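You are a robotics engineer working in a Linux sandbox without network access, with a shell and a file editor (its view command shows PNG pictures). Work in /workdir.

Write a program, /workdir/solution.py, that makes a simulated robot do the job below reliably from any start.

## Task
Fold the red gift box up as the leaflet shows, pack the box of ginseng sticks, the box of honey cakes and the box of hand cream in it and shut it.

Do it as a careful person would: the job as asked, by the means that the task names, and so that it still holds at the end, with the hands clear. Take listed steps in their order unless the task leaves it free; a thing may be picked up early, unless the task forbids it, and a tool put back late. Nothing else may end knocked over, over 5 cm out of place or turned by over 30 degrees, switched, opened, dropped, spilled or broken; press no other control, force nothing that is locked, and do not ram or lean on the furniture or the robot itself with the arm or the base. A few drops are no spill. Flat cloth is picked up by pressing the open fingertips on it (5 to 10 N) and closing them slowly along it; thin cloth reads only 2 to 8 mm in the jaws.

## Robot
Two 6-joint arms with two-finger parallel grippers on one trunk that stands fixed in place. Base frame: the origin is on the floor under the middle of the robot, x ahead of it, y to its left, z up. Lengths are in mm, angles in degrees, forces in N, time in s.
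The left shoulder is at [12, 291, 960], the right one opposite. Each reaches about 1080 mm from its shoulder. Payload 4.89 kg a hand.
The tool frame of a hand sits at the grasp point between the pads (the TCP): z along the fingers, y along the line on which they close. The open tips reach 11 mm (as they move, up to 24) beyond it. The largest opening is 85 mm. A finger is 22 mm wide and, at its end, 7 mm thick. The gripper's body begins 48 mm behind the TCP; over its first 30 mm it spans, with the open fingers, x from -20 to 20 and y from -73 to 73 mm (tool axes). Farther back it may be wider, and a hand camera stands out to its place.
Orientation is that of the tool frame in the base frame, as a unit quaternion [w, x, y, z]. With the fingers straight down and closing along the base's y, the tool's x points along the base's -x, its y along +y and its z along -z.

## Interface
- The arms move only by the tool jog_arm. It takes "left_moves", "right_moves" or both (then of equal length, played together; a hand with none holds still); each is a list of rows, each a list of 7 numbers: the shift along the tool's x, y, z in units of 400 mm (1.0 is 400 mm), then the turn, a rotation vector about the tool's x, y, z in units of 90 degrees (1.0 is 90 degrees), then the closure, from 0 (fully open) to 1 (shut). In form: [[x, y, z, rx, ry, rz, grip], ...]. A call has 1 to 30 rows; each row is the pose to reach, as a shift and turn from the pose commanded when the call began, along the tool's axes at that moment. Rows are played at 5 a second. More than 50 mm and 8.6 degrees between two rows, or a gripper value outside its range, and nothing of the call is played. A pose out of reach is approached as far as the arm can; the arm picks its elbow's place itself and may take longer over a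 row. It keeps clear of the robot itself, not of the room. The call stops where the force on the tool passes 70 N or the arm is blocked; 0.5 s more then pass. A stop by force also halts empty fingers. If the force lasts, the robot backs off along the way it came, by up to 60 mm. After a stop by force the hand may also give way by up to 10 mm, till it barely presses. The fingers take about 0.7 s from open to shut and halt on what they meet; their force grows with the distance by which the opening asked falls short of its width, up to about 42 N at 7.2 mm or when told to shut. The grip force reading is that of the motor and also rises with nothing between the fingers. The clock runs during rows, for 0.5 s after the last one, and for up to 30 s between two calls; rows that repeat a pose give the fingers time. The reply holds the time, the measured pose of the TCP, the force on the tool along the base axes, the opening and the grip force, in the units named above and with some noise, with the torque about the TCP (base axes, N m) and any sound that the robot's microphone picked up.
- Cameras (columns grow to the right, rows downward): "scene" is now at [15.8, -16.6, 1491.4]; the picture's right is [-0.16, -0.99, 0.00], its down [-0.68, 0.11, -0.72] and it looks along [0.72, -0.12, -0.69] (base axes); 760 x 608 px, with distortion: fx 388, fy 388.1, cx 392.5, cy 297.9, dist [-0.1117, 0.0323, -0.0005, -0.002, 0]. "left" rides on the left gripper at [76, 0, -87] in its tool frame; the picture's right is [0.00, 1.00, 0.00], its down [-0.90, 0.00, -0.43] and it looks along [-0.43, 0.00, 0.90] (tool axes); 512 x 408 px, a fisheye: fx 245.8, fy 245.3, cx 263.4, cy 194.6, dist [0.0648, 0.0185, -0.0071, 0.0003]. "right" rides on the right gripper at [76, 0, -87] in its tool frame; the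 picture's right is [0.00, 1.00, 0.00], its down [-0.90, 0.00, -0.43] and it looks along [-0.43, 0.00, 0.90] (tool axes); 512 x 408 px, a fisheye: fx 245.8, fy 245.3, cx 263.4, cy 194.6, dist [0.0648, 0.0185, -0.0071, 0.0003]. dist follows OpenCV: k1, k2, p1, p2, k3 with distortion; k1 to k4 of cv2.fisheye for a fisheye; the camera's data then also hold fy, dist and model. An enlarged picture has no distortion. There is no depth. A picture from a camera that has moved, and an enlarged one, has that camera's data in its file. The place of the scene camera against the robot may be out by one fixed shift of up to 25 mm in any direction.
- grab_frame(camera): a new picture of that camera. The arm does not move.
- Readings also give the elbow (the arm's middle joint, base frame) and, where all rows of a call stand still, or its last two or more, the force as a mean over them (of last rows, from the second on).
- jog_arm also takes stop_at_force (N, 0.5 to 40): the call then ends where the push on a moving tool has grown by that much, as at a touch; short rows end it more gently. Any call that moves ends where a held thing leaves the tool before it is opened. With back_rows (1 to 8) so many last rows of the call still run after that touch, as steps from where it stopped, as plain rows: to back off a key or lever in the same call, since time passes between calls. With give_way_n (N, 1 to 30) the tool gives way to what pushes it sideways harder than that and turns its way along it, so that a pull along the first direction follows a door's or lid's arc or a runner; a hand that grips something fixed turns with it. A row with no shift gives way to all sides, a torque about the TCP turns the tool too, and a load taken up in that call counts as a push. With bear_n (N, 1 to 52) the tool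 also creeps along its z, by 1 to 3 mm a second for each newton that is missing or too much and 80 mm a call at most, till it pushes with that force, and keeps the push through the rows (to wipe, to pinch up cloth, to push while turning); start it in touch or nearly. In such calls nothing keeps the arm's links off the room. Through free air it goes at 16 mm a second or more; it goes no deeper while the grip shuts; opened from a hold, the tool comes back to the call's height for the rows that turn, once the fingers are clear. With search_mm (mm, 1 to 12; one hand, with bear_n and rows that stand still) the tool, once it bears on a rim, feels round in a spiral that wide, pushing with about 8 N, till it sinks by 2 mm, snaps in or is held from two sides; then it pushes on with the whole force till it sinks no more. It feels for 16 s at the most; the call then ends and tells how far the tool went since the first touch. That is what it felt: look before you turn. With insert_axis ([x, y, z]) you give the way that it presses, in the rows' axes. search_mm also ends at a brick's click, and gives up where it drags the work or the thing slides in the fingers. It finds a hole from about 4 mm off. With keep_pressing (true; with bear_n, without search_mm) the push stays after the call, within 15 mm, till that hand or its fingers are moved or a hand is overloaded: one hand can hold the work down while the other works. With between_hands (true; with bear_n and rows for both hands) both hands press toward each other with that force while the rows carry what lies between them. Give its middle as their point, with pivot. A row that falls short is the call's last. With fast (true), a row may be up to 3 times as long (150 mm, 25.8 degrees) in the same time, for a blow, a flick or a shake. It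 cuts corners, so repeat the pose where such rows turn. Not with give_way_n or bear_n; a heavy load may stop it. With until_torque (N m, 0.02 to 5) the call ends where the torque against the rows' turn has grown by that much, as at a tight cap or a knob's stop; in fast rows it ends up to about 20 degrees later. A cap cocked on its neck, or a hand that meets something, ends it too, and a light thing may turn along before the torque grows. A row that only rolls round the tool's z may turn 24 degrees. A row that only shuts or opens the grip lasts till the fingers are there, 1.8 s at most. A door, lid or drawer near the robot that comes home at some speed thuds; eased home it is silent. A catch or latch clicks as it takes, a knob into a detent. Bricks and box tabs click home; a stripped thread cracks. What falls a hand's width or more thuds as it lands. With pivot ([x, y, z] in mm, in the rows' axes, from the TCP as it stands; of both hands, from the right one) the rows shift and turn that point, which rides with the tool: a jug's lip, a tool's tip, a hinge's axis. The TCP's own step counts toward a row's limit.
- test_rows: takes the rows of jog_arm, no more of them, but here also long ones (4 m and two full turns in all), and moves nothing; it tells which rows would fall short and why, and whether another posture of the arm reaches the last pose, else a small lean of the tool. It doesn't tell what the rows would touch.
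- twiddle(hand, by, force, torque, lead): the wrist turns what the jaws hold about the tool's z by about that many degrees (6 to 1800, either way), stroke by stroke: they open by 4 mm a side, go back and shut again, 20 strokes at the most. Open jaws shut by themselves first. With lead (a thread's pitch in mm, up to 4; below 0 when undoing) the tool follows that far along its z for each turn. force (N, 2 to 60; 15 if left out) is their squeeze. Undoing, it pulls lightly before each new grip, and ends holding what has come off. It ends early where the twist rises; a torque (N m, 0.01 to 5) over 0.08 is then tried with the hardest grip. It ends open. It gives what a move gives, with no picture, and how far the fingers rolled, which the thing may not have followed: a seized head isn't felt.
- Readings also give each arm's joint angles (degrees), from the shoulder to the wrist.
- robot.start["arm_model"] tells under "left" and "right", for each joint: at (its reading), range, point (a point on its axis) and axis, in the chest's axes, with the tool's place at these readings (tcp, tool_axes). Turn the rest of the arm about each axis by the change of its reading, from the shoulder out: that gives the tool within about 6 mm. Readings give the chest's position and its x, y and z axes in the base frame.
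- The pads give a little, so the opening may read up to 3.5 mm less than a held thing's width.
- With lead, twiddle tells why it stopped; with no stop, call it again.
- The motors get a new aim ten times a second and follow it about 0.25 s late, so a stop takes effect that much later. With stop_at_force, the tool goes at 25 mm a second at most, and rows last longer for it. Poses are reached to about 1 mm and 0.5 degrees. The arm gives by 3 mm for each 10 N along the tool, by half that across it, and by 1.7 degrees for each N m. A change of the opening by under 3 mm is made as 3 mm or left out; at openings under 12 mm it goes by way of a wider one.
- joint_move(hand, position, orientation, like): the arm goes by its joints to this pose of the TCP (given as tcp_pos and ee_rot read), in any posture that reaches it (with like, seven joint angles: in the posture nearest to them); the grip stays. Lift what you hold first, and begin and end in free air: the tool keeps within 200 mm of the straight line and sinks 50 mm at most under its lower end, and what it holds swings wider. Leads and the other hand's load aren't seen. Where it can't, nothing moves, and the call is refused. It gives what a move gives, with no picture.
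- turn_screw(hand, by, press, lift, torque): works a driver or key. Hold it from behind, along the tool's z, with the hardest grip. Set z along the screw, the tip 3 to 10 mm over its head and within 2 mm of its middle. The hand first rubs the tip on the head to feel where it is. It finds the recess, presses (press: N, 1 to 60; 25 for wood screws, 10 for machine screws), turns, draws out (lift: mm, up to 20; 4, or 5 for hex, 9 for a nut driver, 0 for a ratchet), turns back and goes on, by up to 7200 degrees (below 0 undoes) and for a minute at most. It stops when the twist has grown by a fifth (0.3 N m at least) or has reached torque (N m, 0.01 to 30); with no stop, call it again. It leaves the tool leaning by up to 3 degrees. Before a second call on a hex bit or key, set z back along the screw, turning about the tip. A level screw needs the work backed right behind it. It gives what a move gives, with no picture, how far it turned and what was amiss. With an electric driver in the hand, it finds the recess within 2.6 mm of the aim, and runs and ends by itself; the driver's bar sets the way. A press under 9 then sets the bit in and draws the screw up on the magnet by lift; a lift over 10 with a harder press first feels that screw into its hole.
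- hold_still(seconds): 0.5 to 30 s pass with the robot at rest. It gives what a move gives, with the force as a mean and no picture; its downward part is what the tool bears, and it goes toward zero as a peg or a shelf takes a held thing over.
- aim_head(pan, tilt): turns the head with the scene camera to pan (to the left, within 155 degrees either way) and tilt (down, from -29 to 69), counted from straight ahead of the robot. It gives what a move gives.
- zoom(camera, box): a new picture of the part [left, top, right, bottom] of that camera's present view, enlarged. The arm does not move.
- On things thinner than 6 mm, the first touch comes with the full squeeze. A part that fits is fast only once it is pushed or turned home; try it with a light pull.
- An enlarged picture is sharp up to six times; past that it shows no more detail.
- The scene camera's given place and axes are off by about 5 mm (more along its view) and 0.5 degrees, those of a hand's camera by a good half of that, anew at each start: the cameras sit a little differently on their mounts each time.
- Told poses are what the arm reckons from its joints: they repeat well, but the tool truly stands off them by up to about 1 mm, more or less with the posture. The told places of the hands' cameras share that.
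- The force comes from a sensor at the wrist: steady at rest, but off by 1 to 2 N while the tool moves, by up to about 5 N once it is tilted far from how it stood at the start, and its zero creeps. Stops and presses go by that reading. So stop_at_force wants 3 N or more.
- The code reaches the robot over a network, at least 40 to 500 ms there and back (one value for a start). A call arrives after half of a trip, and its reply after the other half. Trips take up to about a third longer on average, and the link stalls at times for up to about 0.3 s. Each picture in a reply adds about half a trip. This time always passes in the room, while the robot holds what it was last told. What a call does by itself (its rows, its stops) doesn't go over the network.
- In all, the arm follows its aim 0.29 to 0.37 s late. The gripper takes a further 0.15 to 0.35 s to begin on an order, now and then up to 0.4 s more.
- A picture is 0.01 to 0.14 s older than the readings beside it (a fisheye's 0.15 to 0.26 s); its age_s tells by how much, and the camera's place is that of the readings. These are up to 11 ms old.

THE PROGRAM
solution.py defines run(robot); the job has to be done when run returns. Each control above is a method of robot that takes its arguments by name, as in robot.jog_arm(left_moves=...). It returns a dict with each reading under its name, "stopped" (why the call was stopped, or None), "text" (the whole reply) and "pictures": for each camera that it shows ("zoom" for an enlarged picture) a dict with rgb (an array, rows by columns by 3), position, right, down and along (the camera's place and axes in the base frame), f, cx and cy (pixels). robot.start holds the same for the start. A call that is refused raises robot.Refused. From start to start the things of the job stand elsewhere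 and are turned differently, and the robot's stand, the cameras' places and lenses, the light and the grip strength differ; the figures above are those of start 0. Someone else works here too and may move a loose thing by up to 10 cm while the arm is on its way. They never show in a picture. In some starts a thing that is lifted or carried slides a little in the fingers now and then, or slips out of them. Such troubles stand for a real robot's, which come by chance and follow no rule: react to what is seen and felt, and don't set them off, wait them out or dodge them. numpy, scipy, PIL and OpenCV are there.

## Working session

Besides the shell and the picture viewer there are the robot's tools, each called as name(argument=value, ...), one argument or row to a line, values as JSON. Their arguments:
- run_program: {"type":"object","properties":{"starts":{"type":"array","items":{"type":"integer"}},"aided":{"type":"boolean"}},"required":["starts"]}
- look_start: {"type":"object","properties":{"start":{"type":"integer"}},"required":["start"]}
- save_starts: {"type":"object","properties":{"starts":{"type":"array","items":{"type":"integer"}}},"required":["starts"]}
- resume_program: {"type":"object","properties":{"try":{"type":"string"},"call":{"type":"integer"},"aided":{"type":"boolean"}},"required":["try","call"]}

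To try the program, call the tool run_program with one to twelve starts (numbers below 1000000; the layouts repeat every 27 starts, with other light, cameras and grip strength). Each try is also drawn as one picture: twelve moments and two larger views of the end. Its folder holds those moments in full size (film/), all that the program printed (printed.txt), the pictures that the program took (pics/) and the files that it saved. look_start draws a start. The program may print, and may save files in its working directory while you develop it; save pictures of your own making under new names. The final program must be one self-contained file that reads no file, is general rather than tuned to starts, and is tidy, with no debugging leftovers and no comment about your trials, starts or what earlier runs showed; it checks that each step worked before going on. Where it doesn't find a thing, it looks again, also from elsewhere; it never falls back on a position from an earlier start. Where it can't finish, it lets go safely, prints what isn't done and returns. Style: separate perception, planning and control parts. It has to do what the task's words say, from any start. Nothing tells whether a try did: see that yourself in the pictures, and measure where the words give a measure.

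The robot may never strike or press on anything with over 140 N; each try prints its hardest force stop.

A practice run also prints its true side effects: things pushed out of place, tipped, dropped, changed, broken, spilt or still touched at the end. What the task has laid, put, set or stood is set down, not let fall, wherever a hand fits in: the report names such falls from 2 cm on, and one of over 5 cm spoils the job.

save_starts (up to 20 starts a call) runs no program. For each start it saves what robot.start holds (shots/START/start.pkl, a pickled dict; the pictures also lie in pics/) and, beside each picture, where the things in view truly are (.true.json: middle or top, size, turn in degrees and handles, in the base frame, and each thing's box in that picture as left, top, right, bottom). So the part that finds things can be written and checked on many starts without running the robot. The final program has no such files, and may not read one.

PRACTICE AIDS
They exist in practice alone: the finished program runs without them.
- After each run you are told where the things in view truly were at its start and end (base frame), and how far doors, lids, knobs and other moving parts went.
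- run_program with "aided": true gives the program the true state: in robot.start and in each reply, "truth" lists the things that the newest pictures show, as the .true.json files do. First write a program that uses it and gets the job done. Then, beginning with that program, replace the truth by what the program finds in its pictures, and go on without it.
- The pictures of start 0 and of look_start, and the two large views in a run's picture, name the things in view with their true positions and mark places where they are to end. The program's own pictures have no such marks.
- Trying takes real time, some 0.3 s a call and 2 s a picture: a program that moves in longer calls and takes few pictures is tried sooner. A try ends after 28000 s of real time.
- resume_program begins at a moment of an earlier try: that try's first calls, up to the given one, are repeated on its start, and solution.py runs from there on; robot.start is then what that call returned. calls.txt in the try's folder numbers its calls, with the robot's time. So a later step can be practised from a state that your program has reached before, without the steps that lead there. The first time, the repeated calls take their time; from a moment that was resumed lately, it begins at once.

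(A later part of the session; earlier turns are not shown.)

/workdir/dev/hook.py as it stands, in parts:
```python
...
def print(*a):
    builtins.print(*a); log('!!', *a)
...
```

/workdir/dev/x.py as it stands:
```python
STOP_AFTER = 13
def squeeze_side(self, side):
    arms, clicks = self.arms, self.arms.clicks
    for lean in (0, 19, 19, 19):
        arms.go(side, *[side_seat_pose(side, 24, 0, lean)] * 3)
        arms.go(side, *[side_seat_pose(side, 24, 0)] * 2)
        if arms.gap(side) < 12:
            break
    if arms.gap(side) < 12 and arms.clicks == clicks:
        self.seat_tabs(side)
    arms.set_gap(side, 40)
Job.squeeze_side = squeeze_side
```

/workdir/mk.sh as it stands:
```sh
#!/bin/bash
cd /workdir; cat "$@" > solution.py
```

```bash
cd /workdir && echo "STOP_AFTER = 1" > dev/x.py && ./mk.sh src/*.py dev/hook.py dev/x.py && grep -n "def front_edge_pose" -B3 -A22 src/c_plan.py && grep -n "def cage_pose" -A22 src/c_plan.py
```

```text
205-            + inward * wall_inward(wall, angle))
206-
207-
208:def front_edge_pose(angle, squeeze):
209-    """A pad pressed on the front wall's edge, which it lifts by friction."""
210-    return pad_at(wall_point(FRONT, angle, 75.5 - squeeze, -1.2, 26), upright(0, 7, -90), 36, -Y)
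211-
212-
213-def under_wing_pose(angle):
214-    """A finger under the lid's right wing, which raises the lid and the back wall together."""
215-    radius, gap = np.interp(angle, [90, 125], [138, 100]), np.interp(angle, [110, 145], [50, 35])
216-    lean = np.interp(angle, [2.5, 6, 10, 15, 40, 90, 160], [55, 65, 73, 77, 74, 65, 63])
217-    x = np.interp(angle, [2.5, 6, 10, 15], [128, 122, 110, 97])
218-    inward = wall_inward(BACK, angle)
219-    axes = aimed(slanted(lean, 0), inward, vec(cosd(lean) * sind(angle), -cosd(angle), -sind(lean) * sind(angle)))
220-    return pad_at(wall_point(BACK, angle, radius, -CARD / 2, x), axes, gap, -inward)
221-
222-
223-def front_push_pose(angle, gap=30.0):
224-    shaft = slanted(np.interp(angle, [35, 90, 150, 170], [54, 42, 30, 28]),
225-                    np.interp(angle, [35, 90, 150], [-52, -50, -52]))
226-    axes = aimed(shaft, wall_inward(FRONT, min(angle, 75)), X)
227-    corner = PAD_HALF_WIDTH * abs(axes[:, 0] @ wall_inward(FRONT, angle)) * (angle > 30)
228-    return pad_at(wall_point(FRONT, angle, 62, -CARD / 2 - corner, 62), axes, gap, -Y - Z)
229-
230-
147:def cage_pose(hand, diagonal, height, slack=1.0):
148-    return Pose(vec(hand * (156 + slack), hand * diagonal * (71.5 + slack), height), upright(-90), 0.0)
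149-
150-
151-def slide_way(box):
152-    """The blank's places on its way to the workplace; it turns where the lid has room to swing."""
153-    floor = box.origin * Z
154-    stations = [(box.origin, box.yaw), (TURNING_PLACE + floor, box.yaw),
155-                (TURNING_PLACE + floor, min(box.yaw, -65)), (WORKPLACE + floor, WORKPLACE_YAW)]
156-    if np.linalg.norm(box.origin - stations[-1][0]) < 50 and box.yaw < -70:
157-        del stations[1:3]
158-    way = []
159-    for (here, yaw), (there, next_yaw) in zip(stations, stations[1:]):
160-        count = int(max(np.linalg.norm(there - here) / 6, abs(next_yaw - yaw) / 1.8)) + 1
161-        way += [Box(here + (there - here) * k / count, yaw + (next_yaw - yaw) * k / count) for k in range(1, count + 1)]
162-    return way
163-
164-
165-# --- Holding the box while the other hand folds.
166-
167-class Hold(NamedTuple):
168-    """Open fingertips that press the card on the table, and the height at which the hand comes over."""
169-    hand: int
```

run_program(
  starts=[540037,540032,540020],
  aided=true,
)

```text
start 540037: the program ran to its end; ended at 84 s after 58 calls; force stops 0; side effects: gift box is still touched; picture: runs/069_start540037/film.png
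truly, at the start (base frame, mm): red gift box middle [681.0, -91.0, 726.0], turned -13.0 degrees; box of ginseng sticks middle [962.0, -438.0, 737.0], turned -26.0 degrees; red gift box inside top [682.0, -87.0, 728.0], turned -13.0 degrees; box of honey cakes middle [1001.0, -355.0, 737.0], turned -26.0 degrees; box of hand cream middle [1041.0, -272.0, 737.0], turned -26.0 degrees; red gift box left back ear middle [583.0, 28.0, 726.0], turned to 0.0 degrees (shut 90.0, open 0.0); red gift box left lid wing middle [610.0, 121.0, 726.0], turned to 0.0 degrees (shut 90.0, open 0.0); red gift box left wall top middle [508.0, -53.0, 726.0], turned to 0.0 degrees (shut 90.0, open 0.0); red gift box left outer wall middle [548.0, -61.0, 726.0], turned to -0.0 degrees (shut 90.0, open 0.0); red gift box left inner wall middle [469.0, -44.0, 726.0], turned to 0.0 degrees (shut 90.0, open 0.0); red gift box back wall middle [702.0, 3.0, 726.0], turned to -0.0 degrees (shut 90.0, open 0.0); red gift box left front ear middle [542.0, -157.0, 726.0], turned to -0.0 degrees (shut 90.0, open 0.0); red gift box lid middle [722.0, 96.0, 726.0], turned to -0.0 degrees (shut 90.0, open 0.0); red gift box front wall middle [660.0, -185.0, 726.0], turned to 0.0 degrees (shut 90.0, open 0.0); red gift box tuck flap middle [742.0, 185.0, 726.0], turned to -0.0 degrees (shut 90.0, open 0.0); red gift box right lid wing middle [835.0, 71.0, 726.0], turned to 0.0 degrees (shut 90.0, open 0.0)
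truly, at the end (base frame, mm): red gift box middle [588.0, 57.0, 726.0], turned -89.0 degrees; box of ginseng sticks middle [962.0, -438.0, 737.0], turned -26.0 degrees; red gift box inside top [592.0, 57.0, 728.0], turned -89.0 degrees; box of honey cakes middle [1001.0, -355.0, 737.0], turned -26.0 degrees; box of hand cream middle [1041.0, -272.0, 737.0], turned -26.0 degrees; red gift box back wall middle [684.0, 59.0, 727.0], turned to 0.0 degrees (shut 90.0, open 0.0); red gift box front wall middle [493.0, 56.0, 736.0], turned to 15.4 degrees (shut 90.0, open 0.0); red gift box right outer wall middle [590.0, -79.0, 727.0], turned to 0.3 degrees (shut 90.0, open 0.0); red gift box left outer wall middle [585.0, 193.0, 727.0], turned to 0.1 degrees (shut 90.0, open 0.0); red gift box right back ear middle [685.0, -63.0, 727.0], turned to 0.0 degrees (shut 90.0, open 0.0); red gift box left back ear middle [681.0, 180.0, 727.0], turned to 0.2 degrees (shut 90.0, open 0.0); red gift box right front ear middle [496.0, -66.0, 736.0], turned to 0.2 degrees (shut 90.0, open 0.0); red gift box left front ear middle [492.0, 177.0, 736.0], turned to 0.0 degrees (shut 90.0, open 0.0); red gift box lid middle [779.0, 60.0, 727.0], turned to -0.0 degrees (shut 90.0, open 0.0); red gift box right wall top middle [591.0, -120.0, 727.0], turned to -0.0 degrees (shut 90.0, open 0.0); red gift box left wall top middle [585.0, 234.0, 727.0], turned to -0.0 degrees (shut 90.0, open 0.0)
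truly, parts that move: red gift box left back ear turns from 90 (shut) to 0 (open) degrees: 0 at the start, 0 to 0.2 on the way, 0.2 at the end; red gift box left lid wing turns from 90 (shut) to 0 (open) degrees: 0 at the start, 0 to 0 on the way, 0 at the end; red gift box left wall top turns from 90 (shut) to 0 (open) degrees: 0 at the start, 0 to 0 on the way, -0 at the end; red gift box left outer wall turns from 90 (shut) to 0 (open) degrees: -0 at the start, -0 to 0.1 on the way, 0.1 at the end; red gift box left inner wall turns from 90 (shut) to 0 (open) degrees: 0 at the start, 0 to 0 on the way, 0 at the end; red gift box back wall turns from 90 (shut) to 0 (open) degrees: -0 at the start, -0 to -0 on the way, 0 at the end; red gift box left front ear turns from 90 (shut) to 0 (open) degrees: -0 at the start, -0 to -0 on the way, 0 at the end; red gift box lid turns from 90 (shut) to 0 (open) degrees: -0 at the start, -0 to -0 on the way, -0 at the end
Not done: raise the lid end; fold up the front wall; fold up the back wall; turn in the right front ear; turn in the right back ear; turn in the left front ear; turn in the left back ear; set the front and back walls upright; raise the left outer wall; lock the left inner wall; raise the right outer wall; lock the right inner wall; pack the box of ginseng sticks; pack the box of honey cakes; pack the box of hand cream; turn in the right wing; turn in the left wing; crease the flap; shut the lid

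start 540032: the program ran to its end; ended at 85 s after 54 calls; force stops 0; side effects: gift box is still touched; picture: runs/069_start540032/film.png
truly, at the start (base frame, mm): red gift box middle [680.0, -145.0, 726.0], turned -20.0 degrees; box of ginseng sticks middle [966.0, -414.0, 737.0], turned -29.0 degrees; red gift box inside top [682.0, -141.0, 728.0], turned -20.0 degrees; box of honey cakes middle [1010.0, -333.0, 737.0], turned -29.0 degrees; box of hand cream middle [1054.0, -252.0, 737.0], turned -29.0 degrees; red gift box left lid wing middle [636.0, 74.0, 726.0], turned to 0.0 degrees (shut 90.0, open 0.0); red gift box left back ear middle [598.0, -14.0, 726.0], turned to 0.0 degrees (shut 90.0, open 0.0); red gift box lid middle [745.0, 36.0, 726.0], turned to -0.0 degrees (shut 90.0, open 0.0); red gift box tuck flap middle [775.0, 122.0, 726.0], turned to -0.0 degrees (shut 90.0, open 0.0); red gift box back wall middle [713.0, -54.0, 726.0], turned to -0.0 degrees (shut 90.0, open 0.0); red gift box left front ear middle [534.0, -194.0, 726.0], turned to -0.0 degrees (shut 90.0, open 0.0); red gift box front wall middle [648.0, -235.0, 726.0], turned to 0.0 degrees (shut 90.0, open 0.0); red gift box left outer wall middle [552.0, -99.0, 726.0], turned to -0.0 degrees (shut 90.0, open 0.0); red gift box left wall top middle [514.0, -85.0, 726.0], turned to 0.0 degrees (shut 90.0, open 0.0); red gift box left inner wall middle [476.0, -72.0, 726.0], turned to 0.0 degrees (shut 90.0, open 0.0); red gift box right lid wing middle [853.0, -3.0, 726.0], turned to 0.0 degrees (shut 90.0, open 0.0)
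truly, at the end (base frame, mm): red gift box middle [586.0, 57.0, 726.0], turned -89.0 degrees; box of ginseng sticks middle [966.0, -414.0, 737.0], turned -29.0 degrees; red gift box inside top [590.0, 57.0, 728.0], turned -89.0 degrees; box of honey cakes middle [1010.0, -333.0, 737.0], turned -29.0 degrees; box of hand cream middle [1054.0, -252.0, 737.0], turned -29.0 degrees; red gift box back wall middle [683.0, 59.0, 726.0], turned to 0.0 degrees (shut 90.0, open 0.0); red gift box front wall middle [491.0, 55.0, 737.0], turned to 15.8 degrees (shut 90.0, open 0.0); red gift box right outer wall middle [589.0, -79.0, 727.0], turned to 0.1 degrees (shut 90.0, open 0.0); red gift box left outer wall middle [583.0, 193.0, 727.0], turned to 0.3 degrees (shut 90.0, open 0.0); red gift box right back ear middle [684.0, -63.0, 727.0], turned to 0.0 degrees (shut 90.0, open 0.0); red gift box left back ear middle [679.0, 180.0, 727.0], turned to 0.3 degrees (shut 90.0, open 0.0); red gift box right front ear middle [495.0, -66.0, 736.0], turned to 0.1 degrees (shut 90.0, open 0.0); red gift box left front ear middle [490.0, 176.0, 736.0], turned to 0.0 degrees (shut 90.0, open 0.0); red gift box lid middle [778.0, 61.0, 727.0], turned to -0.0 degrees (shut 90.0, open 0.0); red gift box right wall top middle [590.0, -120.0, 727.0], turned to -0.0 degrees (shut 90.0, open 0.0); red gift box left wall top middle [583.0, 234.0, 727.0], turned to -0.0 degrees (shut 90.0, open 0.0)
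truly, parts that move: red gift box left lid wing turns from 90 (shut) to 0 (open) degrees: 0 at the start, 0 to 0 on the way, 0 at the end; red gift box left back ear turns from 90 (shut) to 0 (open) degrees: 0 at the start, 0 to 0.3 on the way, 0.3 at the end; red gift box lid turns from 90 (shut) to 0 (open) degrees: -0 at the start, -0 to -0 on the way, -0 at the end; red gift box tuck flap turns from 90 (shut) to 0 (open) degrees: -0 at the start, -0 to -0 on the way, -0 at the end; red gift box back wall turns from 90 (shut) to 0 (open) degrees: -0 at the start, -0 to -0 on the way, 0 at the end; red gift box left front ear turns from 90 (shut) to 0 (open) degrees: -0 at the start, -0 to -0 on the way, 0 at the end; red gift box front wall turns from 90 (shut) to 0 (open) degrees: 0 at the start, 0 to 37.5 on the way, 15.8 at the end; red gift box left outer wall turns from 90 (shut) to 0 (open) degrees: -0 at the start, -0 to 0.3 on the way, 0.3 at the end
Not done: raise the lid end; fold up the front wall; fold up the back wall; turn in the right front ear; turn in the right back ear; turn in the left front ear; turn in the left back ear; set the front and back walls upright; raise the left outer wall; lock the left inner wall; raise the right outer wall; lock the right inner wall; pack the box of ginseng sticks; pack the box of honey cakes; pack the box of hand cream; turn in the right wing; turn in the left wing; crease the flap; shut the lid

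start 540020: the program ran to its end; ended at 96 s after 57 calls; force stops 0; side effects: gift box is still touched; picture: runs/069_start540020/film.png
truly, at the start (base frame, mm): red gift box middle [773.0, -127.0, 726.0], turned -9.0 degrees; box of ginseng sticks middle [909.0, -428.0, 737.0], turned -56.0 degrees; red gift box inside top [774.0, -123.0, 728.0], turned -9.0 degrees; box of honey cakes middle [985.0, -376.0, 737.0], turned -56.0 degrees; box of hand cream middle [1061.0, -324.0, 737.0], turned -56.0 degrees; red gift box left back ear middle [668.0, -14.0, 726.0], turned to 0.0 degrees (shut 90.0, open 0.0); red gift box left inner wall middle [559.0, -93.0, 726.0], turned to 0.0 degrees (shut 90.0, open 0.0); red gift box left wall top middle [599.0, -99.0, 726.0], turned to 0.0 degrees (shut 90.0, open 0.0); red gift box left lid wing middle [690.0, 80.0, 726.0], turned to 0.0 degrees (shut 90.0, open 0.0); red gift box left outer wall middle [639.0, -106.0, 726.0], turned to -0.0 degrees (shut 90.0, open 0.0); red gift box left front ear middle [638.0, -202.0, 726.0], turned to -0.0 degrees (shut 90.0, open 0.0); red gift box back wall middle [788.0, -32.0, 726.0], turned to -0.0 degrees (shut 90.0, open 0.0); red gift box lid middle [803.0, 62.0, 726.0], turned to -0.0 degrees (shut 90.0, open 0.0); red gift box tuck flap middle [818.0, 152.0, 726.0], turned to -0.0 degrees (shut 90.0, open 0.0); red gift box front wall middle [758.0, -222.0, 726.0], turned to 0.0 degrees (shut 90.0, open 0.0)
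truly, at the end (base frame, mm): red gift box middle [583.0, 57.0, 726.0], turned -89.0 degrees; box of ginseng sticks middle [909.0, -428.0, 737.0], turned -56.0 degrees; red gift box inside top [587.0, 57.0, 728.0], turned -89.0 degrees; box of honey cakes middle [985.0, -376.0, 737.0], turned -56.0 degrees; box of hand cream middle [1061.0, -324.0, 737.0], turned -56.0 degrees; red gift box back wall middle [680.0, 59.0, 726.0], turned to 0.0 degrees (shut 90.0, open 0.0); red gift box front wall middle [489.0, 55.0, 736.0], turned to 15.1 degrees (shut 90.0, open 0.0); red gift box right outer wall middle [586.0, -79.0, 727.0], turned to 0.1 degrees (shut 90.0, open 0.0); red gift box left outer wall middle [581.0, 193.0, 727.0], turned to 0.1 degrees (shut 90.0, open 0.0); red gift box right back ear middle [681.0, -62.0, 727.0], turned to 0.0 degrees (shut 90.0, open 0.0); red gift box left back ear middle [676.0, 180.0, 727.0], turned to 0.2 degrees (shut 90.0, open 0.0); red gift box right front ear middle [492.0, -66.0, 736.0], turned to 0.1 degrees (shut 90.0, open 0.0); red gift box left front ear middle [487.0, 176.0, 736.0], turned to 0.0 degrees (shut 90.0, open 0.0); red gift box lid middle [775.0, 61.0, 727.0], turned to -0.0 degrees (shut 90.0, open 0.0); red gift box right wall top middle [587.0, -120.0, 727.0], turned to 0.0 degrees (shut 90.0, open 0.0); red gift box left wall top middle [580.0, 234.0, 727.0], turned to 0.0 degrees (shut 90.0, open 0.0)
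truly, parts that move: red gift box left back ear turns from 90 (shut) to 0 (open) degrees: 0 at the start, 0 to 0.2 on the way, 0.2 at the end; red gift box left inner wall turns from 90 (shut) to 0 (open) degrees: 0 at the start, 0 to 0 on the way, 0 at the end; red gift box left wall top turns from 90 (shut) to 0 (open) degrees: 0 at the start, 0 to 0 on the way, 0 at the end; red gift box left lid wing turns from 90 (shut) to 0 (open) degrees: 0 at the start, 0 to 0 on the way, 0 at the end; red gift box left outer wall turns from 90 (shut) to 0 (open) degrees: -0 at the start, -0 to 0.1 on the way, 0.1 at the end; red gift box left front ear turns from 90 (shut) to 0 (open) degrees: -0 at the start, -0 to -0 on the way, 0 at the end; red gift box back wall turns from 90 (shut) to 0 (open) degrees: -0 at the start, -0 to -0 on the way, 0 at the end; red gift box lid turns from 90 (shut) to 0 (open) degrees: -0 at the start, -0 to -0 on the way, -0 at the end
Not done: raise the lid end; fold up the front wall; fold up the back wall; turn in the right front ear; turn in the right back ear; turn in the left front ear; turn in the left back ear; set the front and back walls upright; raise the left outer wall; lock the left inner wall; raise the right outer wall; lock the right inner wall; pack the box of ginseng sticks; pack the box of honey cakes; pack the box of hand cream; turn in the right wing; turn in the left wing; crease the flap; shut the lid
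```

```bash
cd /workdir && sed -n '/STEP 1/,$p' runs/069_start540032/log.txt | cut -c1-190; echo; sed -n '/STEP 1/,$p' runs/069_start540020/log.txt | cut -c1-190; sed -n '1,/STEP 1/p' runs/069_start540037/log.txt | cut -c1-190; sed -n '30,80p' runs/068_start540032/calls.txt | tr '\n' ';'
```

```text
== STEP 1 after call 30 t=46.9 real=138: crease the front wall
#31 come_over:3 l[ 14.3  20.3 129.9] F[-0.4  0.3 -0.9] g85 |  
  LOOK#34 0.4s [582.   61.  724.8] -89.3 moved[-0.1  0.2] sup[(198, 0), (303, 0), (265, 0)]  ERR[-1.   1.  -0.2] y-0.3 
#35 press:3 l[15.4 20.  19.6] F[ 0.3  0.3 -0.8] g85 |  
#36 press:6 l[13.7 20.8  9.2] F[-5.3 -2.4 14.6] g87 |  
#37 press:6 l[12.  20.3  7.9] F[-6.3 -1.  17.3] g86 |  
#38 press:6 l[ 9.2 20.1  6.6] F[-7.7 -2.3 22.2] g86 |  
#39 press:6 l[ 7.3 19.7  5.3] F[-8.2 -2.8 24.9] g85 |  
  LOOK#42 0.4s [583.1  59.4 724.8] -89.2 moved[1.6 1.1] sup[(106, 0), (257, 0), (288, 0)]  ERR[-0.4  1.1 -0.2] y-0.2 
#43 bear_on_edge:3 l[ 5.5 18.6  5.1] F[-8.  -2.3 24.4] g85 r[  26.  -125.2  102.5] F[ 0.1  0.2 -0.4] g38 |  
#44 land:3 l[ 5.5 18.6  5.1] F[-8.2 -2.5 24.6] g85 r[  26.6 -125.1    7. ] F[-0.4  0.4 -0.6] g38 |  
#45 land:7 l[ 5.6 18.6  5. ] F[-8.2 -2.2 24.3] g85 r[  26.  -125.1    2.4] F[ 0.2 -0.5  2.1] g35 |  
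#46 bear_on_edge:7 l[ 5.5 19.5  4.8] F[-7.7  0.6 21.9] g85 r[  26.6 -115.3    2.2] F[  2.1 -10.9   4.7] g36 |  
#47 bear_on_edge:7 l[ 5.5 19.6  4.8] F[-7.5  0.8 22. ] g85 r[  26.7 -115.     2.2] F[  3.  -11.8   5.3] g36 |  
#48 bear_on_edge:7 l[ 5.8 20.2  4.5] F[-7.3  3.2 20. ] g85 r[  26.9 -113.3    2.2] F[  3.6 -12.3   2.8] g36 |  BOX[1.5 1.9 1.2]y0t0 
#49 bear_on_edge:7 l[ 5.8 20.3  4.5] F[-7.   3.6 20.1] g85 r[  27.  -113.     2.3] F[  3.7 -13.9   3.3] g37 |  
#50 crease_front:9 l[ 6.  20.9  4. ] F[-7.   5.3 19.3] g84 r[ 27.3 -95.9  48. ] F[  3.7 -12.4   4.6] g36 | F=38 
#51 watch:1 l[ 5.9 20.8  3.9] F[-7.7  3.9 19.8] g84 | F=16 
  LOOK#54 1.2s [586.9  57.3 724.8] -89.0 moved[2.2 3.8] sup[(79, 0), (250, 0), (232, 0)] F=15 ERR[-0.3  0.9 -0.2] y0.0 
!! Not done: raise the lid end; fold up the front wall; fold up the back wall; turn in the right front ear; turn in the right back ear; turn in the left front ear; turn in the left back ear;
== END call 54 real=245

== STEP 1 after call 34 t=56.2 real=165: crease the front wall
#35 come_over:3 l[ 15.1  19.8 130.1] F[-0.2 -0.3  1.4] g85 |  
  LOOK#38 0.4s [579.9  61.  724.3] -89.0 moved[-0.2  0. ] sup[(214, 0), (304, 0), (271, 0)]  ERR[-1.  -0.  -0.7] y-0.0 
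#39 press:3 l[15.3 20.2 19.1] F[0.  0.2 0.9] g85 |  
#40 press:6 l[13.5 20.7  9.9] F[-4.8 -3.5 12.4] g86 |  
#41 press:6 l[11.3 20.5  7.7] F[-6.  -3.4 22.6] g86 |  
#42 press:6 l[ 9.4 20.3  6.7] F[-7.4 -4.3 26.6] g86 |  
#43 press:6 l[ 7.2 20.   5.6] F[-8.2 -1.3 26.6] g85 |  
  LOOK#46 0.4s [581.   59.4 724.3] -89.0 moved[1.7 1. ] sup[(113, 0), (254, 0), (290, 0)]  ERR[-0.4  0.  -0.7] y0.0 
#47 bear_on_edge:3 l[ 5.5 18.9  5.4] F[-8.5 -1.3 26.3] g85 r[  26.1 -125.5  103. ] F[1.1 0.3 0.2] g36 |  
#48 land:3 l[ 5.5 18.9  5.4] F[-8.5 -1.5 26.4] g85 r[  25.6 -125.1    7.4] F[ 0.2  0.3 -0.2] g36 |  
#49 land:7 l[ 5.5 18.9  5.4] F[-8.7 -1.4 26.2] g85 r[  25.7 -124.5    2.6] F[ 0.5 -0.8  1.7] g36 |  
#50 land:7 l[ 5.5 19.   5.4] F[-8.7 -1.4 26.2] g85 r[  25.7 -124.8    2.5] F[1.  0.6 2.8] g36 |  
#51 bear_on_edge:7 l[ 5.5 19.   5.4] F[-8.3 -0.8 25.9] g85 r[  25.9 -113.9    2.6] F[ 1.8 -7.2  4.7] g38 |  
#52 bear_on_edge:7 l[ 5.6 19.4  5.3] F[-8.2  0.5 25.1] g85 r[  26.  -112.6    2.5] F[  3.8 -13.7   5.8] g40 |  
#53 crease_front:9 l[ 5.3 20.   4.7] F[-8.3  3.2 22.4] g85 r[ 27.  -95.2  47. ] F[  4.6 -12.4   4.3] g40 | F=36 BOX[2.4 2.  1.7]y-0t0 
#54 watch:1 l[ 5.3 20.   4.5] F[-8.3  2.4 22.9] g85 | F=15 
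  LOOK#57 1.1s [583.4  57.6 724.3] -88.7 moved[1.8 2.4] sup[(82, 0), (250, 0), (235, 1)] F=15 ERR[-0.6  0.4 -0.7] y0.3 
!! Not done: raise the lid end; fold up the front wall; fold up the back wall; turn in the right front ear; turn in the right back ear; turn in the left front ear; turn in the left back ear;
== END call 57 real=279
== STEP 0 after call 0 t=0.0 real=0: slide the blank to the workplace
#2 choose_diagonal:8 l[-120.1    0.   150.2] F[ 0.6  0.5 -0.1] g0 r[120.2  -0.7 150.7] F[ 0.2 -0.2  0.4] g0 |  BOX[ -1.  -14.5   1. ]y-1t0 ginse[ 346.  -295.5   12. ]y-14t0 honey[ 366.9 -206
  LOOK#4 0.3s [681.3 -89.1 724.5] -12.5 moved[ -1.1 -12.6] sup[(220, 0), (196, 0)]  ERR[-0.2  1.9 -0.5] y0.5 
#5 slide:10 l[-167.3   83.4   45. ] F[ 0.5  0.2 -0.4] g0 r[168.4 -83.8  45.3] F[0.1 0.4 0.9] g0 |  
  LOOK#7 0.3s [680.8 -88.4 724.1] -12.5 moved[-0.7  0.6] sup[(117, 0), (104, 0)]  ERR[-0.8  2.5 -0.9] y0.5 
#8 land:3 l[-167.8   83.8    7. ] F[ 0.8  0.3 -0.5] g0 r[168.1 -83.6   7.2] F[ 0.5  0.3 -0. ] g0 |  
#9 land:7 l[-167.8   83.6    2.2] F[0.5 0.2 0.2] g0 r[168.1 -83.5   1.8] F[-0.   0.4  0.7] g0 |  
#10 land:7 l[-167.6   83.7    0.6] F[0.5 0.1 2.2] g0 r[168.1 -83.6   1. ] F[-0.1  0.3  1. ] g0 |  
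#11 land:7 l[-167.6   83.7    0.6] F[0.7 0.1 2.6] g0 r[167.9 -83.5   0.2] F[0.2 0.7 0.9] g0 |  
#12 land:7 l[-167.6   83.7    0.6] F[0.8 0.1 0.9] g0 r[167.9 -83.6   0.1] F[0.1 0.8 0.9] g0 |  
#13 land:7 l[-167.6   83.7    0.6] F[0.8 0.1 0.6] g0 r[168.1 -83.7  -0.6] F[-0.1  0.4  1.6] g0 |  
#14 land:7 l[-167.6   83.7    0.6] F[0.4 0.2 3.1] g0 r[168.1 -83.7  -0.6] F[0.1 0.3 1.6] g0 |  
#15 slide:19 l[-157.3   72.7    1.8] F[0.5 0.9 0.4] g0 r[157.8 -72.4  -0.6] F[ 0.6 -0.9  2.5] g0 |  
#16 slide:24 l[-217.8  104.3    1.4] F[1.  0.7 0.5] g0 r[ 95.8 -39.9  -0.5] F[ 1.  -0.9  3.3] g0 |  BOX[-59.1  32.3   1.9]y-0t0 
#17 slide:24 l[-217.7  104.4    1.1] F[ 0.9  0.7 -0.1] g0 r[ 95.8 -40.5  -0.6] F[ 1.6 -0.9  3.2] g0 |  BOX[-59.   32.5   1.9]y-0t0 
#18 slide:24 l[-128.5  122.8    1.4] F[-0.3 -0.1 -0.3] g0 r[ 119.5 -117.7   -0.4] F[1.8 1.1 3.3] g0 |  BOX[-4.9  1.7  2.9]y-18t0 
#19 slide:24 l[-120.   123.3    1.8] F[ 0.   0.5 -0.5] g0 r[ 121.  -123.6   -0.5] F[1.2 2.6 4.2] g0 |  BOX[0.  0.  1.9]y-20t0 
#20 slide:24 l[-132.9  140.2    1.2] F[-0.4  0.3  0. ] g0 r[ 108.1 -108.1   -0.3] F[2.1 0.6 3.9] g0 |  BOX[-13.3  13.9   1.9]y-20t0 
#21 slide:24 l[-162.   132.6    1.2] F[ 0.5 -0.1  0. ] g0 r[ 99.4 -94.3  -0.3] F[ 2.3 -0.4  4.7] g0 |  BOX[-32.1  16.2   2.9]y-15t0 
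#22 slide:28 l[-159.9   75.7    4.5] F[-0.2 -0.1 -0.3] g0 r[159.2 -75.2   2.7] F[-0.5  0.1  0.4] g0 |  
#23 slide:29 l[-161.7   77.8   60.3] F[-0.1 -0.1 -0.3] g0 r[161.6 -77.7  59.5] F[-0.7  0.1  0.2] g0 |  
#26 place_blank:7 l[-130.2   89.7  170.5] F[-0.8  1.5  0.3] g85 r[130.3  90.3 170.1] F[0.  0.3 0.4] g85 |  
  LOOK#28 0.3s [582.5  58.8 723.5] -89.3 moved[ 1.2 -2.5] sup[(275, 1), (262, 0)]  ERR[ 1.2  0.5 -1.5] y-0.3 
#31 place_blank:12 |  
  CAL [582.7  60.6 724.2] -89.6 ERR[-0.6  0.7 -0.8] y-0.6 scene[8.86, 4.69, 10.38, -0.42, -0.33, 0.07] left[0.46, -1.96, 1.34, -0.28, 0.19, -0.31] right[-0.39, 0.6, -3.75, 0.28, -0.31, -0.26
== STEP 1 after call 34 t=50.6 real=135: crease the front wall
30 48.6 s grab_frame;31 49.1 s zoom;32 52.2 s jog_arm;33 52.4 s grab_frame;34 52.6 s grab_frame;35 52.9 s zoom;36 54.6 s jog_arm;37 56.4 s jog_arm;38 57.5 s jog_arm;39 58.7 s jog_arm;40 59.9 s jog_arm;41 60.1 s grab_frame;42 60.3 s grab_frame;43 60.6 s zoom;44 64.9 s jog_arm;45 66.6 s jog_arm;46 68.4 s jog_arm;47 70.0 s jog_arm;48 71.7 s jog_arm;49 72.7 s jog_arm;50 76.7 s jog_arm;51 83.0 s jog_arm;52 83.2 s grab_frame;53 83.5 s grab_frame;54 83.7 s zoom;55 85.8 s jog_arm;56 87.1 s jog_arm;57 88.7 s jog_arm;58 91.0 s jog_arm;59 93.4 s jog_arm;60 93.7 s grab_frame;61 93.9 s grab_frame;62 94.2 s zoom;63 95.5 s jog_arm;64 95.8 s grab_frame;65 96.0 s grab_frame;66 96.3 s zoom;67 98.0 s jog_arm;68 99.8 s jog_arm;69 101.1 s jog_arm;70 102.2 s jog_arm;71 103.2 s jog_arm;72 103.4 s grab_frame;73 103.6 s grab_frame;74 103.8 s zoom;75 108.3 s jog_arm;76 110.0 s jog_arm;77 111.8 s jog_arm;78 113.3 s jog_arm;79 114.9 s jog_arm;80 116.5 s jog_arm;
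```

```bash
cd /workdir && ./mk.sh src/*.py && cmp solution.py bak/solution068.py && sed -n '/^# --- The goods/,/^# --- The lid/p' src/c_plan.py; grep -l "isn't in the fingers" runs/*/printed.txt
```

```text
# --- The goods. The gripper is too wide to go deep into the box, so it takes a good by its near
# end and sets the far end down first.

GRIP_INSET = 16.0
SQUEEZE = 8.0
LOWEST_TIP = 43.0
STEEPEST_IN_BOX = 22.0
ASIDE = Pose(vec(430, -60, 200), upright(0), 60.0)
OVER_BOX = Pose(vec(-30, -25, 170), upright(0, 15, 180), FULL_GAP)
BESIDE_TRAY = Spot(vec(330, 180, GOOD_HEIGHT), 50.0)
GOODS_SEARCH = [vec(370, -370, 0), vec(130, -230, 0)]     # from the workplace, in the base frame


def survey_pose(point):
    """The right hand's camera looks down on the point."""
    return Pose((point - 130 * direction(75)) * (1, 1, 0) + 200 * Z, upright(75, 32, 255), FULL_GAP)


class Grasp(NamedTuple):
    """The good's middle and heading; the hand's pitch, and its skew and roll against the good."""
    good: Good
    middle: np.ndarray
    heading: float
    pitch: float
    skew: float = 0.0
    roll: float = 0.0

    @property
    def by_far_end(self):
        return self.pitch < 0

    @property
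    def lever(self):
        return 1.5 * GRIP_INSET if self.by_far_end else self.good.length - GRIP_INSET - 0.2 * abs(self.skew)

    def pose(self, closure=0.0):
        """A skew hand swings the good round its far end as it shuts."""
        line, width = self.heading + self.skew, self.good.width
        far_end = self.middle * (1, 1, 0) + direction(self.heading) * self.good.length / 2
        point = far_end - self.lever * direction(self.heading + closure * self.skew) + (TRAY_FLOOR + 2) * Z
        gap = np.interp(closure, [0, 1], [min(FULL_GAP, width + 22 + 0.6 * abs(self.skew)), width - SQUEEZE])
        return standing_at(point, turn(direction(line), self.roll) @ upright(line, self.pitch, line + 180), gap)

    def hover(self):
        return self.pose().moved(*(90 * Z - (0 if self.by_far_end else 40) * direction(self.heading + self.skew)))


def square_grasp(box, good, spot, pitch):
    return Grasp(good, box.from_base(spot.middle), (spot.heading - box.yaw + 75) % 180 - 75, pitch)


def distance_from_box(pose):
    """Between the hand's shaft and the open box with its wings, as seen from above."""
    return min(np.linalg.norm(np.maximum(abs(pose.backed(length).tip[:2]) - (152, 62), 0)) for length in (0, 60, 120))


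def plan_grasp(arm, box, good, spot):
    """The plainest grasp within reach: square to the good if possible, else turned towards the arm.
    A good that has fallen beside the box is taken by its far end."""
    grasps = [square_grasp(box, good, spot, pitch) for pitch in range(16, 35, 3)]
    if distance_from_box(grasps[0].hover()) < 50:
        grasp = grasps[0]._replace(pitch=-12)
        if distance_from_box(grasp.pose()) < 40:
            raise Mishap(f"the {good.name} lies too close to the gift box")
        return grasp
    stretch = grasps[0].middle - box.from_base(arm.points[0])
    off_line = wrap(np.degrees(np.arctan2(stretch[1], stretch[0])) - grasps[0].heading)
    skew, roll = np.clip(off_line, -35, 35), np.clip(off_line, -10, 10)
    grasps += [grasps[0]._replace(pitch=40, skew=share * skew, roll=share * roll) for share in np.linspace(0.05, 1, 12)]
    for grasp in grasps:
        if all(arm.reaches(grasp.pose().moved(z=z).in_base(box)) for z in (0, 25)):
            return grasp
    raise Mishap(f"the {good.name} is out of reach")


def release_pose(grasp, layer):
    """The good's far end just over the stack."""
    held, stack = grasp.pose(1), CARD + layer * GOOD_HEIGHT
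    over = held.tip[2] - TRAY_FLOOR
    dip = max(np.degrees(np.arcsin(max(0, LOWEST_TIP - stack - over - 4) / grasp.lever)), grasp.pitch - STEEPEST_IN_BOX)
    tip = vec(grasp.good.length / 2 - grasp.lever, -4, stack + 3.3 + over * cosd(dip) + grasp.lever * sind(dip))
    return Pose(tip, turn(X, 5) @ upright(0, grasp.pitch - dip, 180), held.gap)


def carry_way(grasp):
    """Low over the table, round the lid's right wing and over the side wall."""
    def pose(x, y, z, heading, roll=0):
        return Pose(vec(x, y, z), turn(X, roll) @ upright(heading, grasp.pitch, heading + 180), grasp.pose(1).gap)

    return [pose(290, 140, 45, 40), pose(245, 30, 60, 35), pose(190, -10, 115, 10, 5), pose(-15, -10, 115, 0, 5)]
runs/041_start120/printed.txt
runs/042_start201/printed.txt
runs/049_start203/printed.txt
runs/051_start220/printed.txt
runs/067_start540016/printed.txt
```

```bash
cd /workdir && grep -l "left the tool\|fingers$" runs/*/log.txt runs/*/printed.txt 2>/dev/null | xargs -n1 dirname | sort -u | tr '\n' ' '; echo; for r in 041_start120 042_start201 048_start104 048_start105 049_start203 049_start204 051_start220; do echo "== $r"; grep -n -B4 -A1 "^!! Could not pack" runs/$r/log.txt 2>/dev/null | head -7 | cut -c1-220; done
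```

```text
runs/016_start0 runs/024_start0 runs/026_start0 runs/029_start0 runs/030_start0 runs/032_start0 runs/036_start0 runs/037_start17 runs/037_start8 runs/038_start11 runs/038_start3 runs/039_start0 runs/039_start11 runs/041_start120 runs/042_start201 runs/044_start202 runs/045_start202 runs/049_start203 runs/050_start215 runs/050_start217 runs/050_start218 runs/050_start219 runs/051_start205 runs/051_start206 runs/051_start220 runs/051_start222 runs/055_start1019 runs/055_start1020 runs/055_start1021 runs/055_start1057 runs/061_start540002 runs/062_start540002 runs/063_start540002 runs/065_start540002 runs/066_start540002 runs/067_start540016 
== 041_start120
63-#76 carry:2 r[342.7 363.4  49.9] F[ 0.3  0.4 -1.1] g52 |  honey[366.4 393.6  50.9]y52t0 INHAND[37.2  0.2 30.3] grip30 
64-#77 carry:2 r[290.7 139.8  44.4] F[0.4 0.9 0.1] g41 |  honey[329.4 229.    7.9]y50t0 row 6 (right hand): the held thing left the tool; the commanded 
65-#78 recover_aims:3 r[290.5 139.8  44.9] F[ 0.   1.2 -0.3] g44 |  
66-#79 carry:2 r[290.5 139.8  44.8] F[-0.3  1.2 -0.1] g44 |  
67:!! Could not pack the box of honey cakes: it isn't in the fingers
68-#80 watch:1 r[290.5 139.8  44.8] F[-0.2  1.1 -0.3] g44 |  
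== 042_start201
== 048_start104
39-#49 carry:2 r[245.1  30.6  61.5] F[1.4 0.7 0.9] g54 |  ginse[282.1  55.4  63.1]y35t0 INHAND[43.3  0.8 31.2] grip23 
40-#50 carry:2 r[245.1  30.7  61.3] F[1.3 0.3 1.2] g54 |  INHAND[43.3  0.8 31. ] grip24 
41-#51 put_in:5 r[244.7  30.5  60.2] F[ 1.6 -0.   1.9] g85 |  ginse[281.1  54.4  10.1]y34t2 
42-#52 put_in:5 r[244.7  30.5  60.2] F[ 1.2 -0.2  2.2] g85 |  
43:!! Could not pack the box of ginseng sticks: dropped on purpose
44-#53 watch:1 r[244.7  30.5  60.2] F[1.2 0.7 1.8] g85 |  
--
== 048_start105
36-#46 carry:2 r[244.9  29.7  61.3] F[ 0.7  0.7 -0.4] g54 |  ginse[283.6  56.3  64.2]y35t0 INHAND[45.9  0.4 30.7] grip21 
37-#47 carry:2 r[244.6  30.   61.2] F[ 0.9  0.9 -0.6] g54 |  INHAND[46.   0.9 30.6] grip22 
38-#48 put_in:5 r[244.9  30.1  60.1] F[0.9 1.1 0.4] g85 |  ginse[282.6  56.3  10.2]y36t2 
39-#49 put_in:5 r[244.9  30.2  60.1] F[0.8 1.  0.4] g85 |  
40:!! Could not pack the box of ginseng sticks: dropped on purpose
41-#50 watch:1 r[244.9  30.2  60.1] F[0.9 1.1 0.6] g85 |  
--
== 049_start203
== 049_start204
== 051_start220
270-#315 carry:2 r[352.8 409.7  51. ] F[ 0.4  0.7 -0.6] g42 |  hand [381.  439.6  52.5]y46t0 INHAND[37.9 -0.6 38.4] grip20 
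271-#316 carry:2 r[311.6 235.4  47.1] F[-0.2  1.1  0.3] g34 |  hand [359.4 359.   15.5]y49t6 row 5 (right hand): the held thing left the tool; the commanded 
272-#317 recover_aims:3 r[311.5 235.4  47.2] F[0.1 1.  0.5] g34 |  
273-#318 carry:2 r[290.1 140.   44.7] F[0.4 0.9 0. ] g34 |  
274:!! Could not pack the box of hand cream: it isn't in the fingers
275-#319 watch:1 r[289.9 139.9  45.2] F[0.3 0.7 0. ] g34 |  
```

```bash
cd /workdir && for r in runs/*/log.txt; do grep -H "carry.*left the tool\|put_in.*left the tool" $r | cut -c1-200; done; cat runs/042_start201/printed.txt runs/049_start203/printed.txt runs/049_start204/printed.txt runs/067_start540016/printed.txt | cut -c1-200; ls runs | tail -5
```

```text
runs/041_start120/log.txt:#77 carry:2 r[290.7 139.8  44.4] F[0.4 0.9 0.1] g41 |  honey[329.4 229.    7.9]y50t0 row 6 (right hand): the held thing left the tool; the commanded 
runs/051_start220/log.txt:#316 carry:2 r[311.6 235.4  47.1] F[-0.2  1.1  0.3] g34 |  hand [359.4 359.   15.5]y49t6 row 5 (right hand): the held thing left the tool; the commanded 
Could not pack the box of honey cakes: it isn't in the fingers
Could not shut the lid: the gift box can't be made out
Could not shut the lid: the gift box can't be made out
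Could not shut the lid: the gift box can't be made out
Could not shut the lid: the gift box can't be made out
Not done: shut the lid
Could not pack the box of ginseng sticks: it isn't in the fingers
The gift box is folded, packed and shut.
The gift box is folded, packed and shut.
Could not pack the box of honey cakes: it isn't in the fingers
The gift box is folded, packed and shut.
068_start540036
068_start540037
069_start540020
069_start540032
069_start540037
```

```bash
cd /workdir && python3 - <<'E'
import pickle,glob,re
for r in ('042_start201','049_start203','067_start540016'):
    L=[l.split() for l in open(f'runs/{r}/calls.txt')]
    z=[int(L[i][0]) for i in range(len(L)-1) if L[i][3]=='zoom' and L[i+1][3]=='zoom']
    h=[(int(l[0]),l[1]) for l in L if l[3]=='hold_still' and int(l[0])>z[0]]
    print(r,z,h)
E
ls runs/042_start201/pics | wc -l
```

```text
042_start201 [247, 248, 275, 276, 299, 326, 327] [(285, '549.3'), (370, '680.3'), (392, '729.1'), (400, '755.4'), (419, '804.3')]
049_start203 [247, 248, 272, 299, 300, 327, 328] [(258, '548.1'), (339, '669.0'), (379, '742.8'), (405, '799.0'), (413, '825.9'), (439, '880.9'), (441, '890.5')]
067_start540016 [249, 250, 277, 278, 303, 304, 305, 332, 333] [(289, '560.8'), (344, '637.1'), (384, '705.3'), (406, '753.3'), (414, '779.1'), (435, '835.0')]
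320
```

```bash
cd /workdir && ls runs/042_start201/pics | grep zoom.png | tail -22 | tr '\n' ' '; echo; ls runs/049_start203/pics | grep zoom.png | tail -30 | tr '\n' ' '; sed -n '275,300p' runs/042_start201/calls.txt | tr '\n' ';'; echo;  sed -n '247,274p' runs/049_start203/calls.txt | tr '\n' ';'; echo; sed -n '277,305p' runs/067_start540016/calls.txt | tr '\n' ';'
```

```text
344_zoom.png 345_zoom.png 361_zoom.png 368_zoom.png 372_zoom.png 373_zoom.png 374_zoom.png 390_zoom.png 397_zoom.png 403_zoom.png 407_zoom.png 414_zoom.png 422_zoom.png 431_zoom.png 437_zoom.png 446_zoom.png 456_zoom.png 465_zoom.png 476_zoom.png 483_zoom.png 491_zoom.png 500_zoom.png 
290_zoom.png 291_zoom.png 292_zoom.png 310_zoom.png 312_zoom.png 317_zoom.png 318_zoom.png 333_zoom.png 341_zoom.png 345_zoom.png 346_zoom.png 347_zoom.png 362_zoom.png 370_zoom.png 374_zoom.png 375_zoom.png 376_zoom.png 404_zoom.png 412_zoom.png 418_zoom.png 424_zoom.png 433_zoom.png 441_zoom.png 445_zoom.png 451_zoom.png 460_zoom.png 471_zoom.png 479_zoom.png 483_zoom.png 499_zoom.png 275 536.7 s zoom;276 537.2 s zoom;277 537.5 s zoom;278 540.6 s jog_arm;279 540.8 s grab_frame;280 542.1 s jog_arm;281 542.2 s grab_frame;282 544.4 s jog_arm;283 546.8 s jog_arm;284 548.2 s jog_arm;285 549.3 s hold_still;286 550.3 s jog_arm;287 551.3 s jog_arm;288 554.2 s jog_arm;289 559.0 s jog_arm;290 562.2 s jog_arm;291 562.3 s grab_frame;292 562.5 s grab_frame;293 562.7 s zoom;294 564.2 s jog_arm;295 564.3 s zoom;296 567.6 s jog_arm;297 567.8 s grab_frame;298 571.8 s jog_arm;299 571.9 s zoom;300 572.2 s zoom;
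247 533.5 s zoom;248 534.1 s zoom;249 534.6 s zoom;250 537.7 s jog_arm;251 537.9 s grab_frame;252 539.4 s jog_arm;253 539.6 s grab_frame;254 541.9 s jog_arm;255 544.2 s jog_arm;256 545.5 s jog_arm;257 546.9 s jog_arm;258 548.1 s hold_still;259 549.2 s jog_arm;260 550.3 s jog_arm;261 553.0 s jog_arm;262 557.8 s jog_arm;263 561.7 s jog_arm;264 561.9 s grab_frame;265 562.3 s grab_frame;266 562.6 s zoom;267 564.1 s jog_arm;268 564.4 s zoom;269 568.0 s jog_arm;270 568.2 s grab_frame;271 572.3 s jog_arm;272 572.5 s zoom;273 573.0 s zoom;274 576.2 s jog_arm;
277 544.9 s zoom;278 545.5 s zoom;279 545.8 s zoom;280 549.7 s jog_arm;281 549.9 s grab_frame;282 551.4 s jog_arm;283 551.5 s grab_frame;284 553.6 s jog_arm;285 555.9 s jog_arm;286 557.1 s jog_arm;287 558.0 s jog_arm;288 559.6 s jog_arm;289 560.8 s hold_still;290 562.1 s jog_arm;291 563.1 s jog_arm;292 565.5 s jog_arm;293 569.8 s jog_arm;294 573.6 s jog_arm;295 573.7 s grab_frame;296 574.0 s grab_frame;297 574.2 s zoom;298 575.6 s jog_arm;299 575.8 s zoom;300 579.2 s jog_arm;301 579.3 s grab_frame;302 583.2 s jog_arm;303 583.4 s zoom;304 583.7 s zoom;305 584.0 s zoom;
```

```bash
cd /workdir && python3 - <<'E'
import glob,re,numpy as np
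for f in sorted(glob.glob('runs/*/log.txt')):
    step=None; first=True
    for l in open(f):
        m=re.match(r'== STEP (\d+)',l)
        if m: step=int(m[1])
        m=re.search(r'LOOK#(\d+).*moved\[\s*(\S+)\s+(\S+)\s*\]',l)
        if m:
            d=np.hypot(float(m[2]),float(m[3].rstrip(']')))
            if d>22 and int(m[1])>4: print(f[5:-8],'step',step,'call',m[1],round(d))
E
ls runs/*/log.txt | wc -l; cat runs/*/printed.txt | grep "Could not" | sed 's/[0-9]\+/N/g' | cut -c1-110 | sort | uniq -c | sort -rn | head -30
```

```text
038_start0 step 0 call 36 25
038_start0 step 0 call 62 25
038_start0 step 0 call 86 24
038_start11 step 0 call 25 30
039_start0 step 0 call 21 48
86
     11 Could not shut the lid: the gift box can't be made out
      8 Could not pack the box of honey cakes: it doesn't stay in its place
      8 Could not lock the left inner wall: the tabs have not clicked
      8 Could not lock the left inner wall: stopped in row N (left hand): the force on the tool passed its limit at N 
      5 Could not shut the lid: it stands ajar
      5 Could not pack the box of honey cakes: it is nowhere to be seen
      4 Could not slide the blank to the workplace: the gift box can't be made out
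      4 Could not slide the blank to the workplace: stopped in row N (left hand): the force on the tool passed its lim
      4 Could not slide the blank to the workplace: a pose is out of reach
      4 Could not shut the lid: the lid panel is folded by only N degrees
      4 Could not lock the left inner wall: the gift box can't be made out
      3 Could not turn in the right front ear: the right front ear panel is folded by only -N degrees
      3 Could not pack the box of honey cakes: the box of honey cakes is out of reach
      3 Could not pack the box of honey cakes: it isn't in the fingers
      2 Could not pack the box of honey cakes: it isn't under the hand
      2 Could not pack the box of honey cakes: it isn't seen in the box
      2 Could not pack the box of honey cakes: dropped on purpose
      2 Could not pack the box of ginseng sticks: dropped on purpose
      2 Could not lock the right inner wall: stopped in row N (right hand): the force on the tool passed its limit at 
      2 Could not lock the left inner wall: the left outer panel is folded by only N degrees
      2 Could not crease the front wall: the front panel is folded by only N degrees
      1 Could not turn in the left front ear: the left front ear panel is folded by only -N degrees
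      1 Could not slide the blank to the workplace: the fingers find no table
      1 Could not slide the blank to the workplace: the blank has not come along
      1 Could not shut the lid: stopped in row N (left hand): the force on the tool passed its limit at N N (the readi
      1 Could not pack the box of honey cakes: the gift box can't be made out
      1 Could not pack the box of honey cakes: a finger has come down on something
      1 Could not pack the box of hand cream: it isn't in the fingers
      1 Could not pack the box of hand cream: dropped on purpose
      1 Could not pack the box of ginseng sticks: it isn't in the fingers
```

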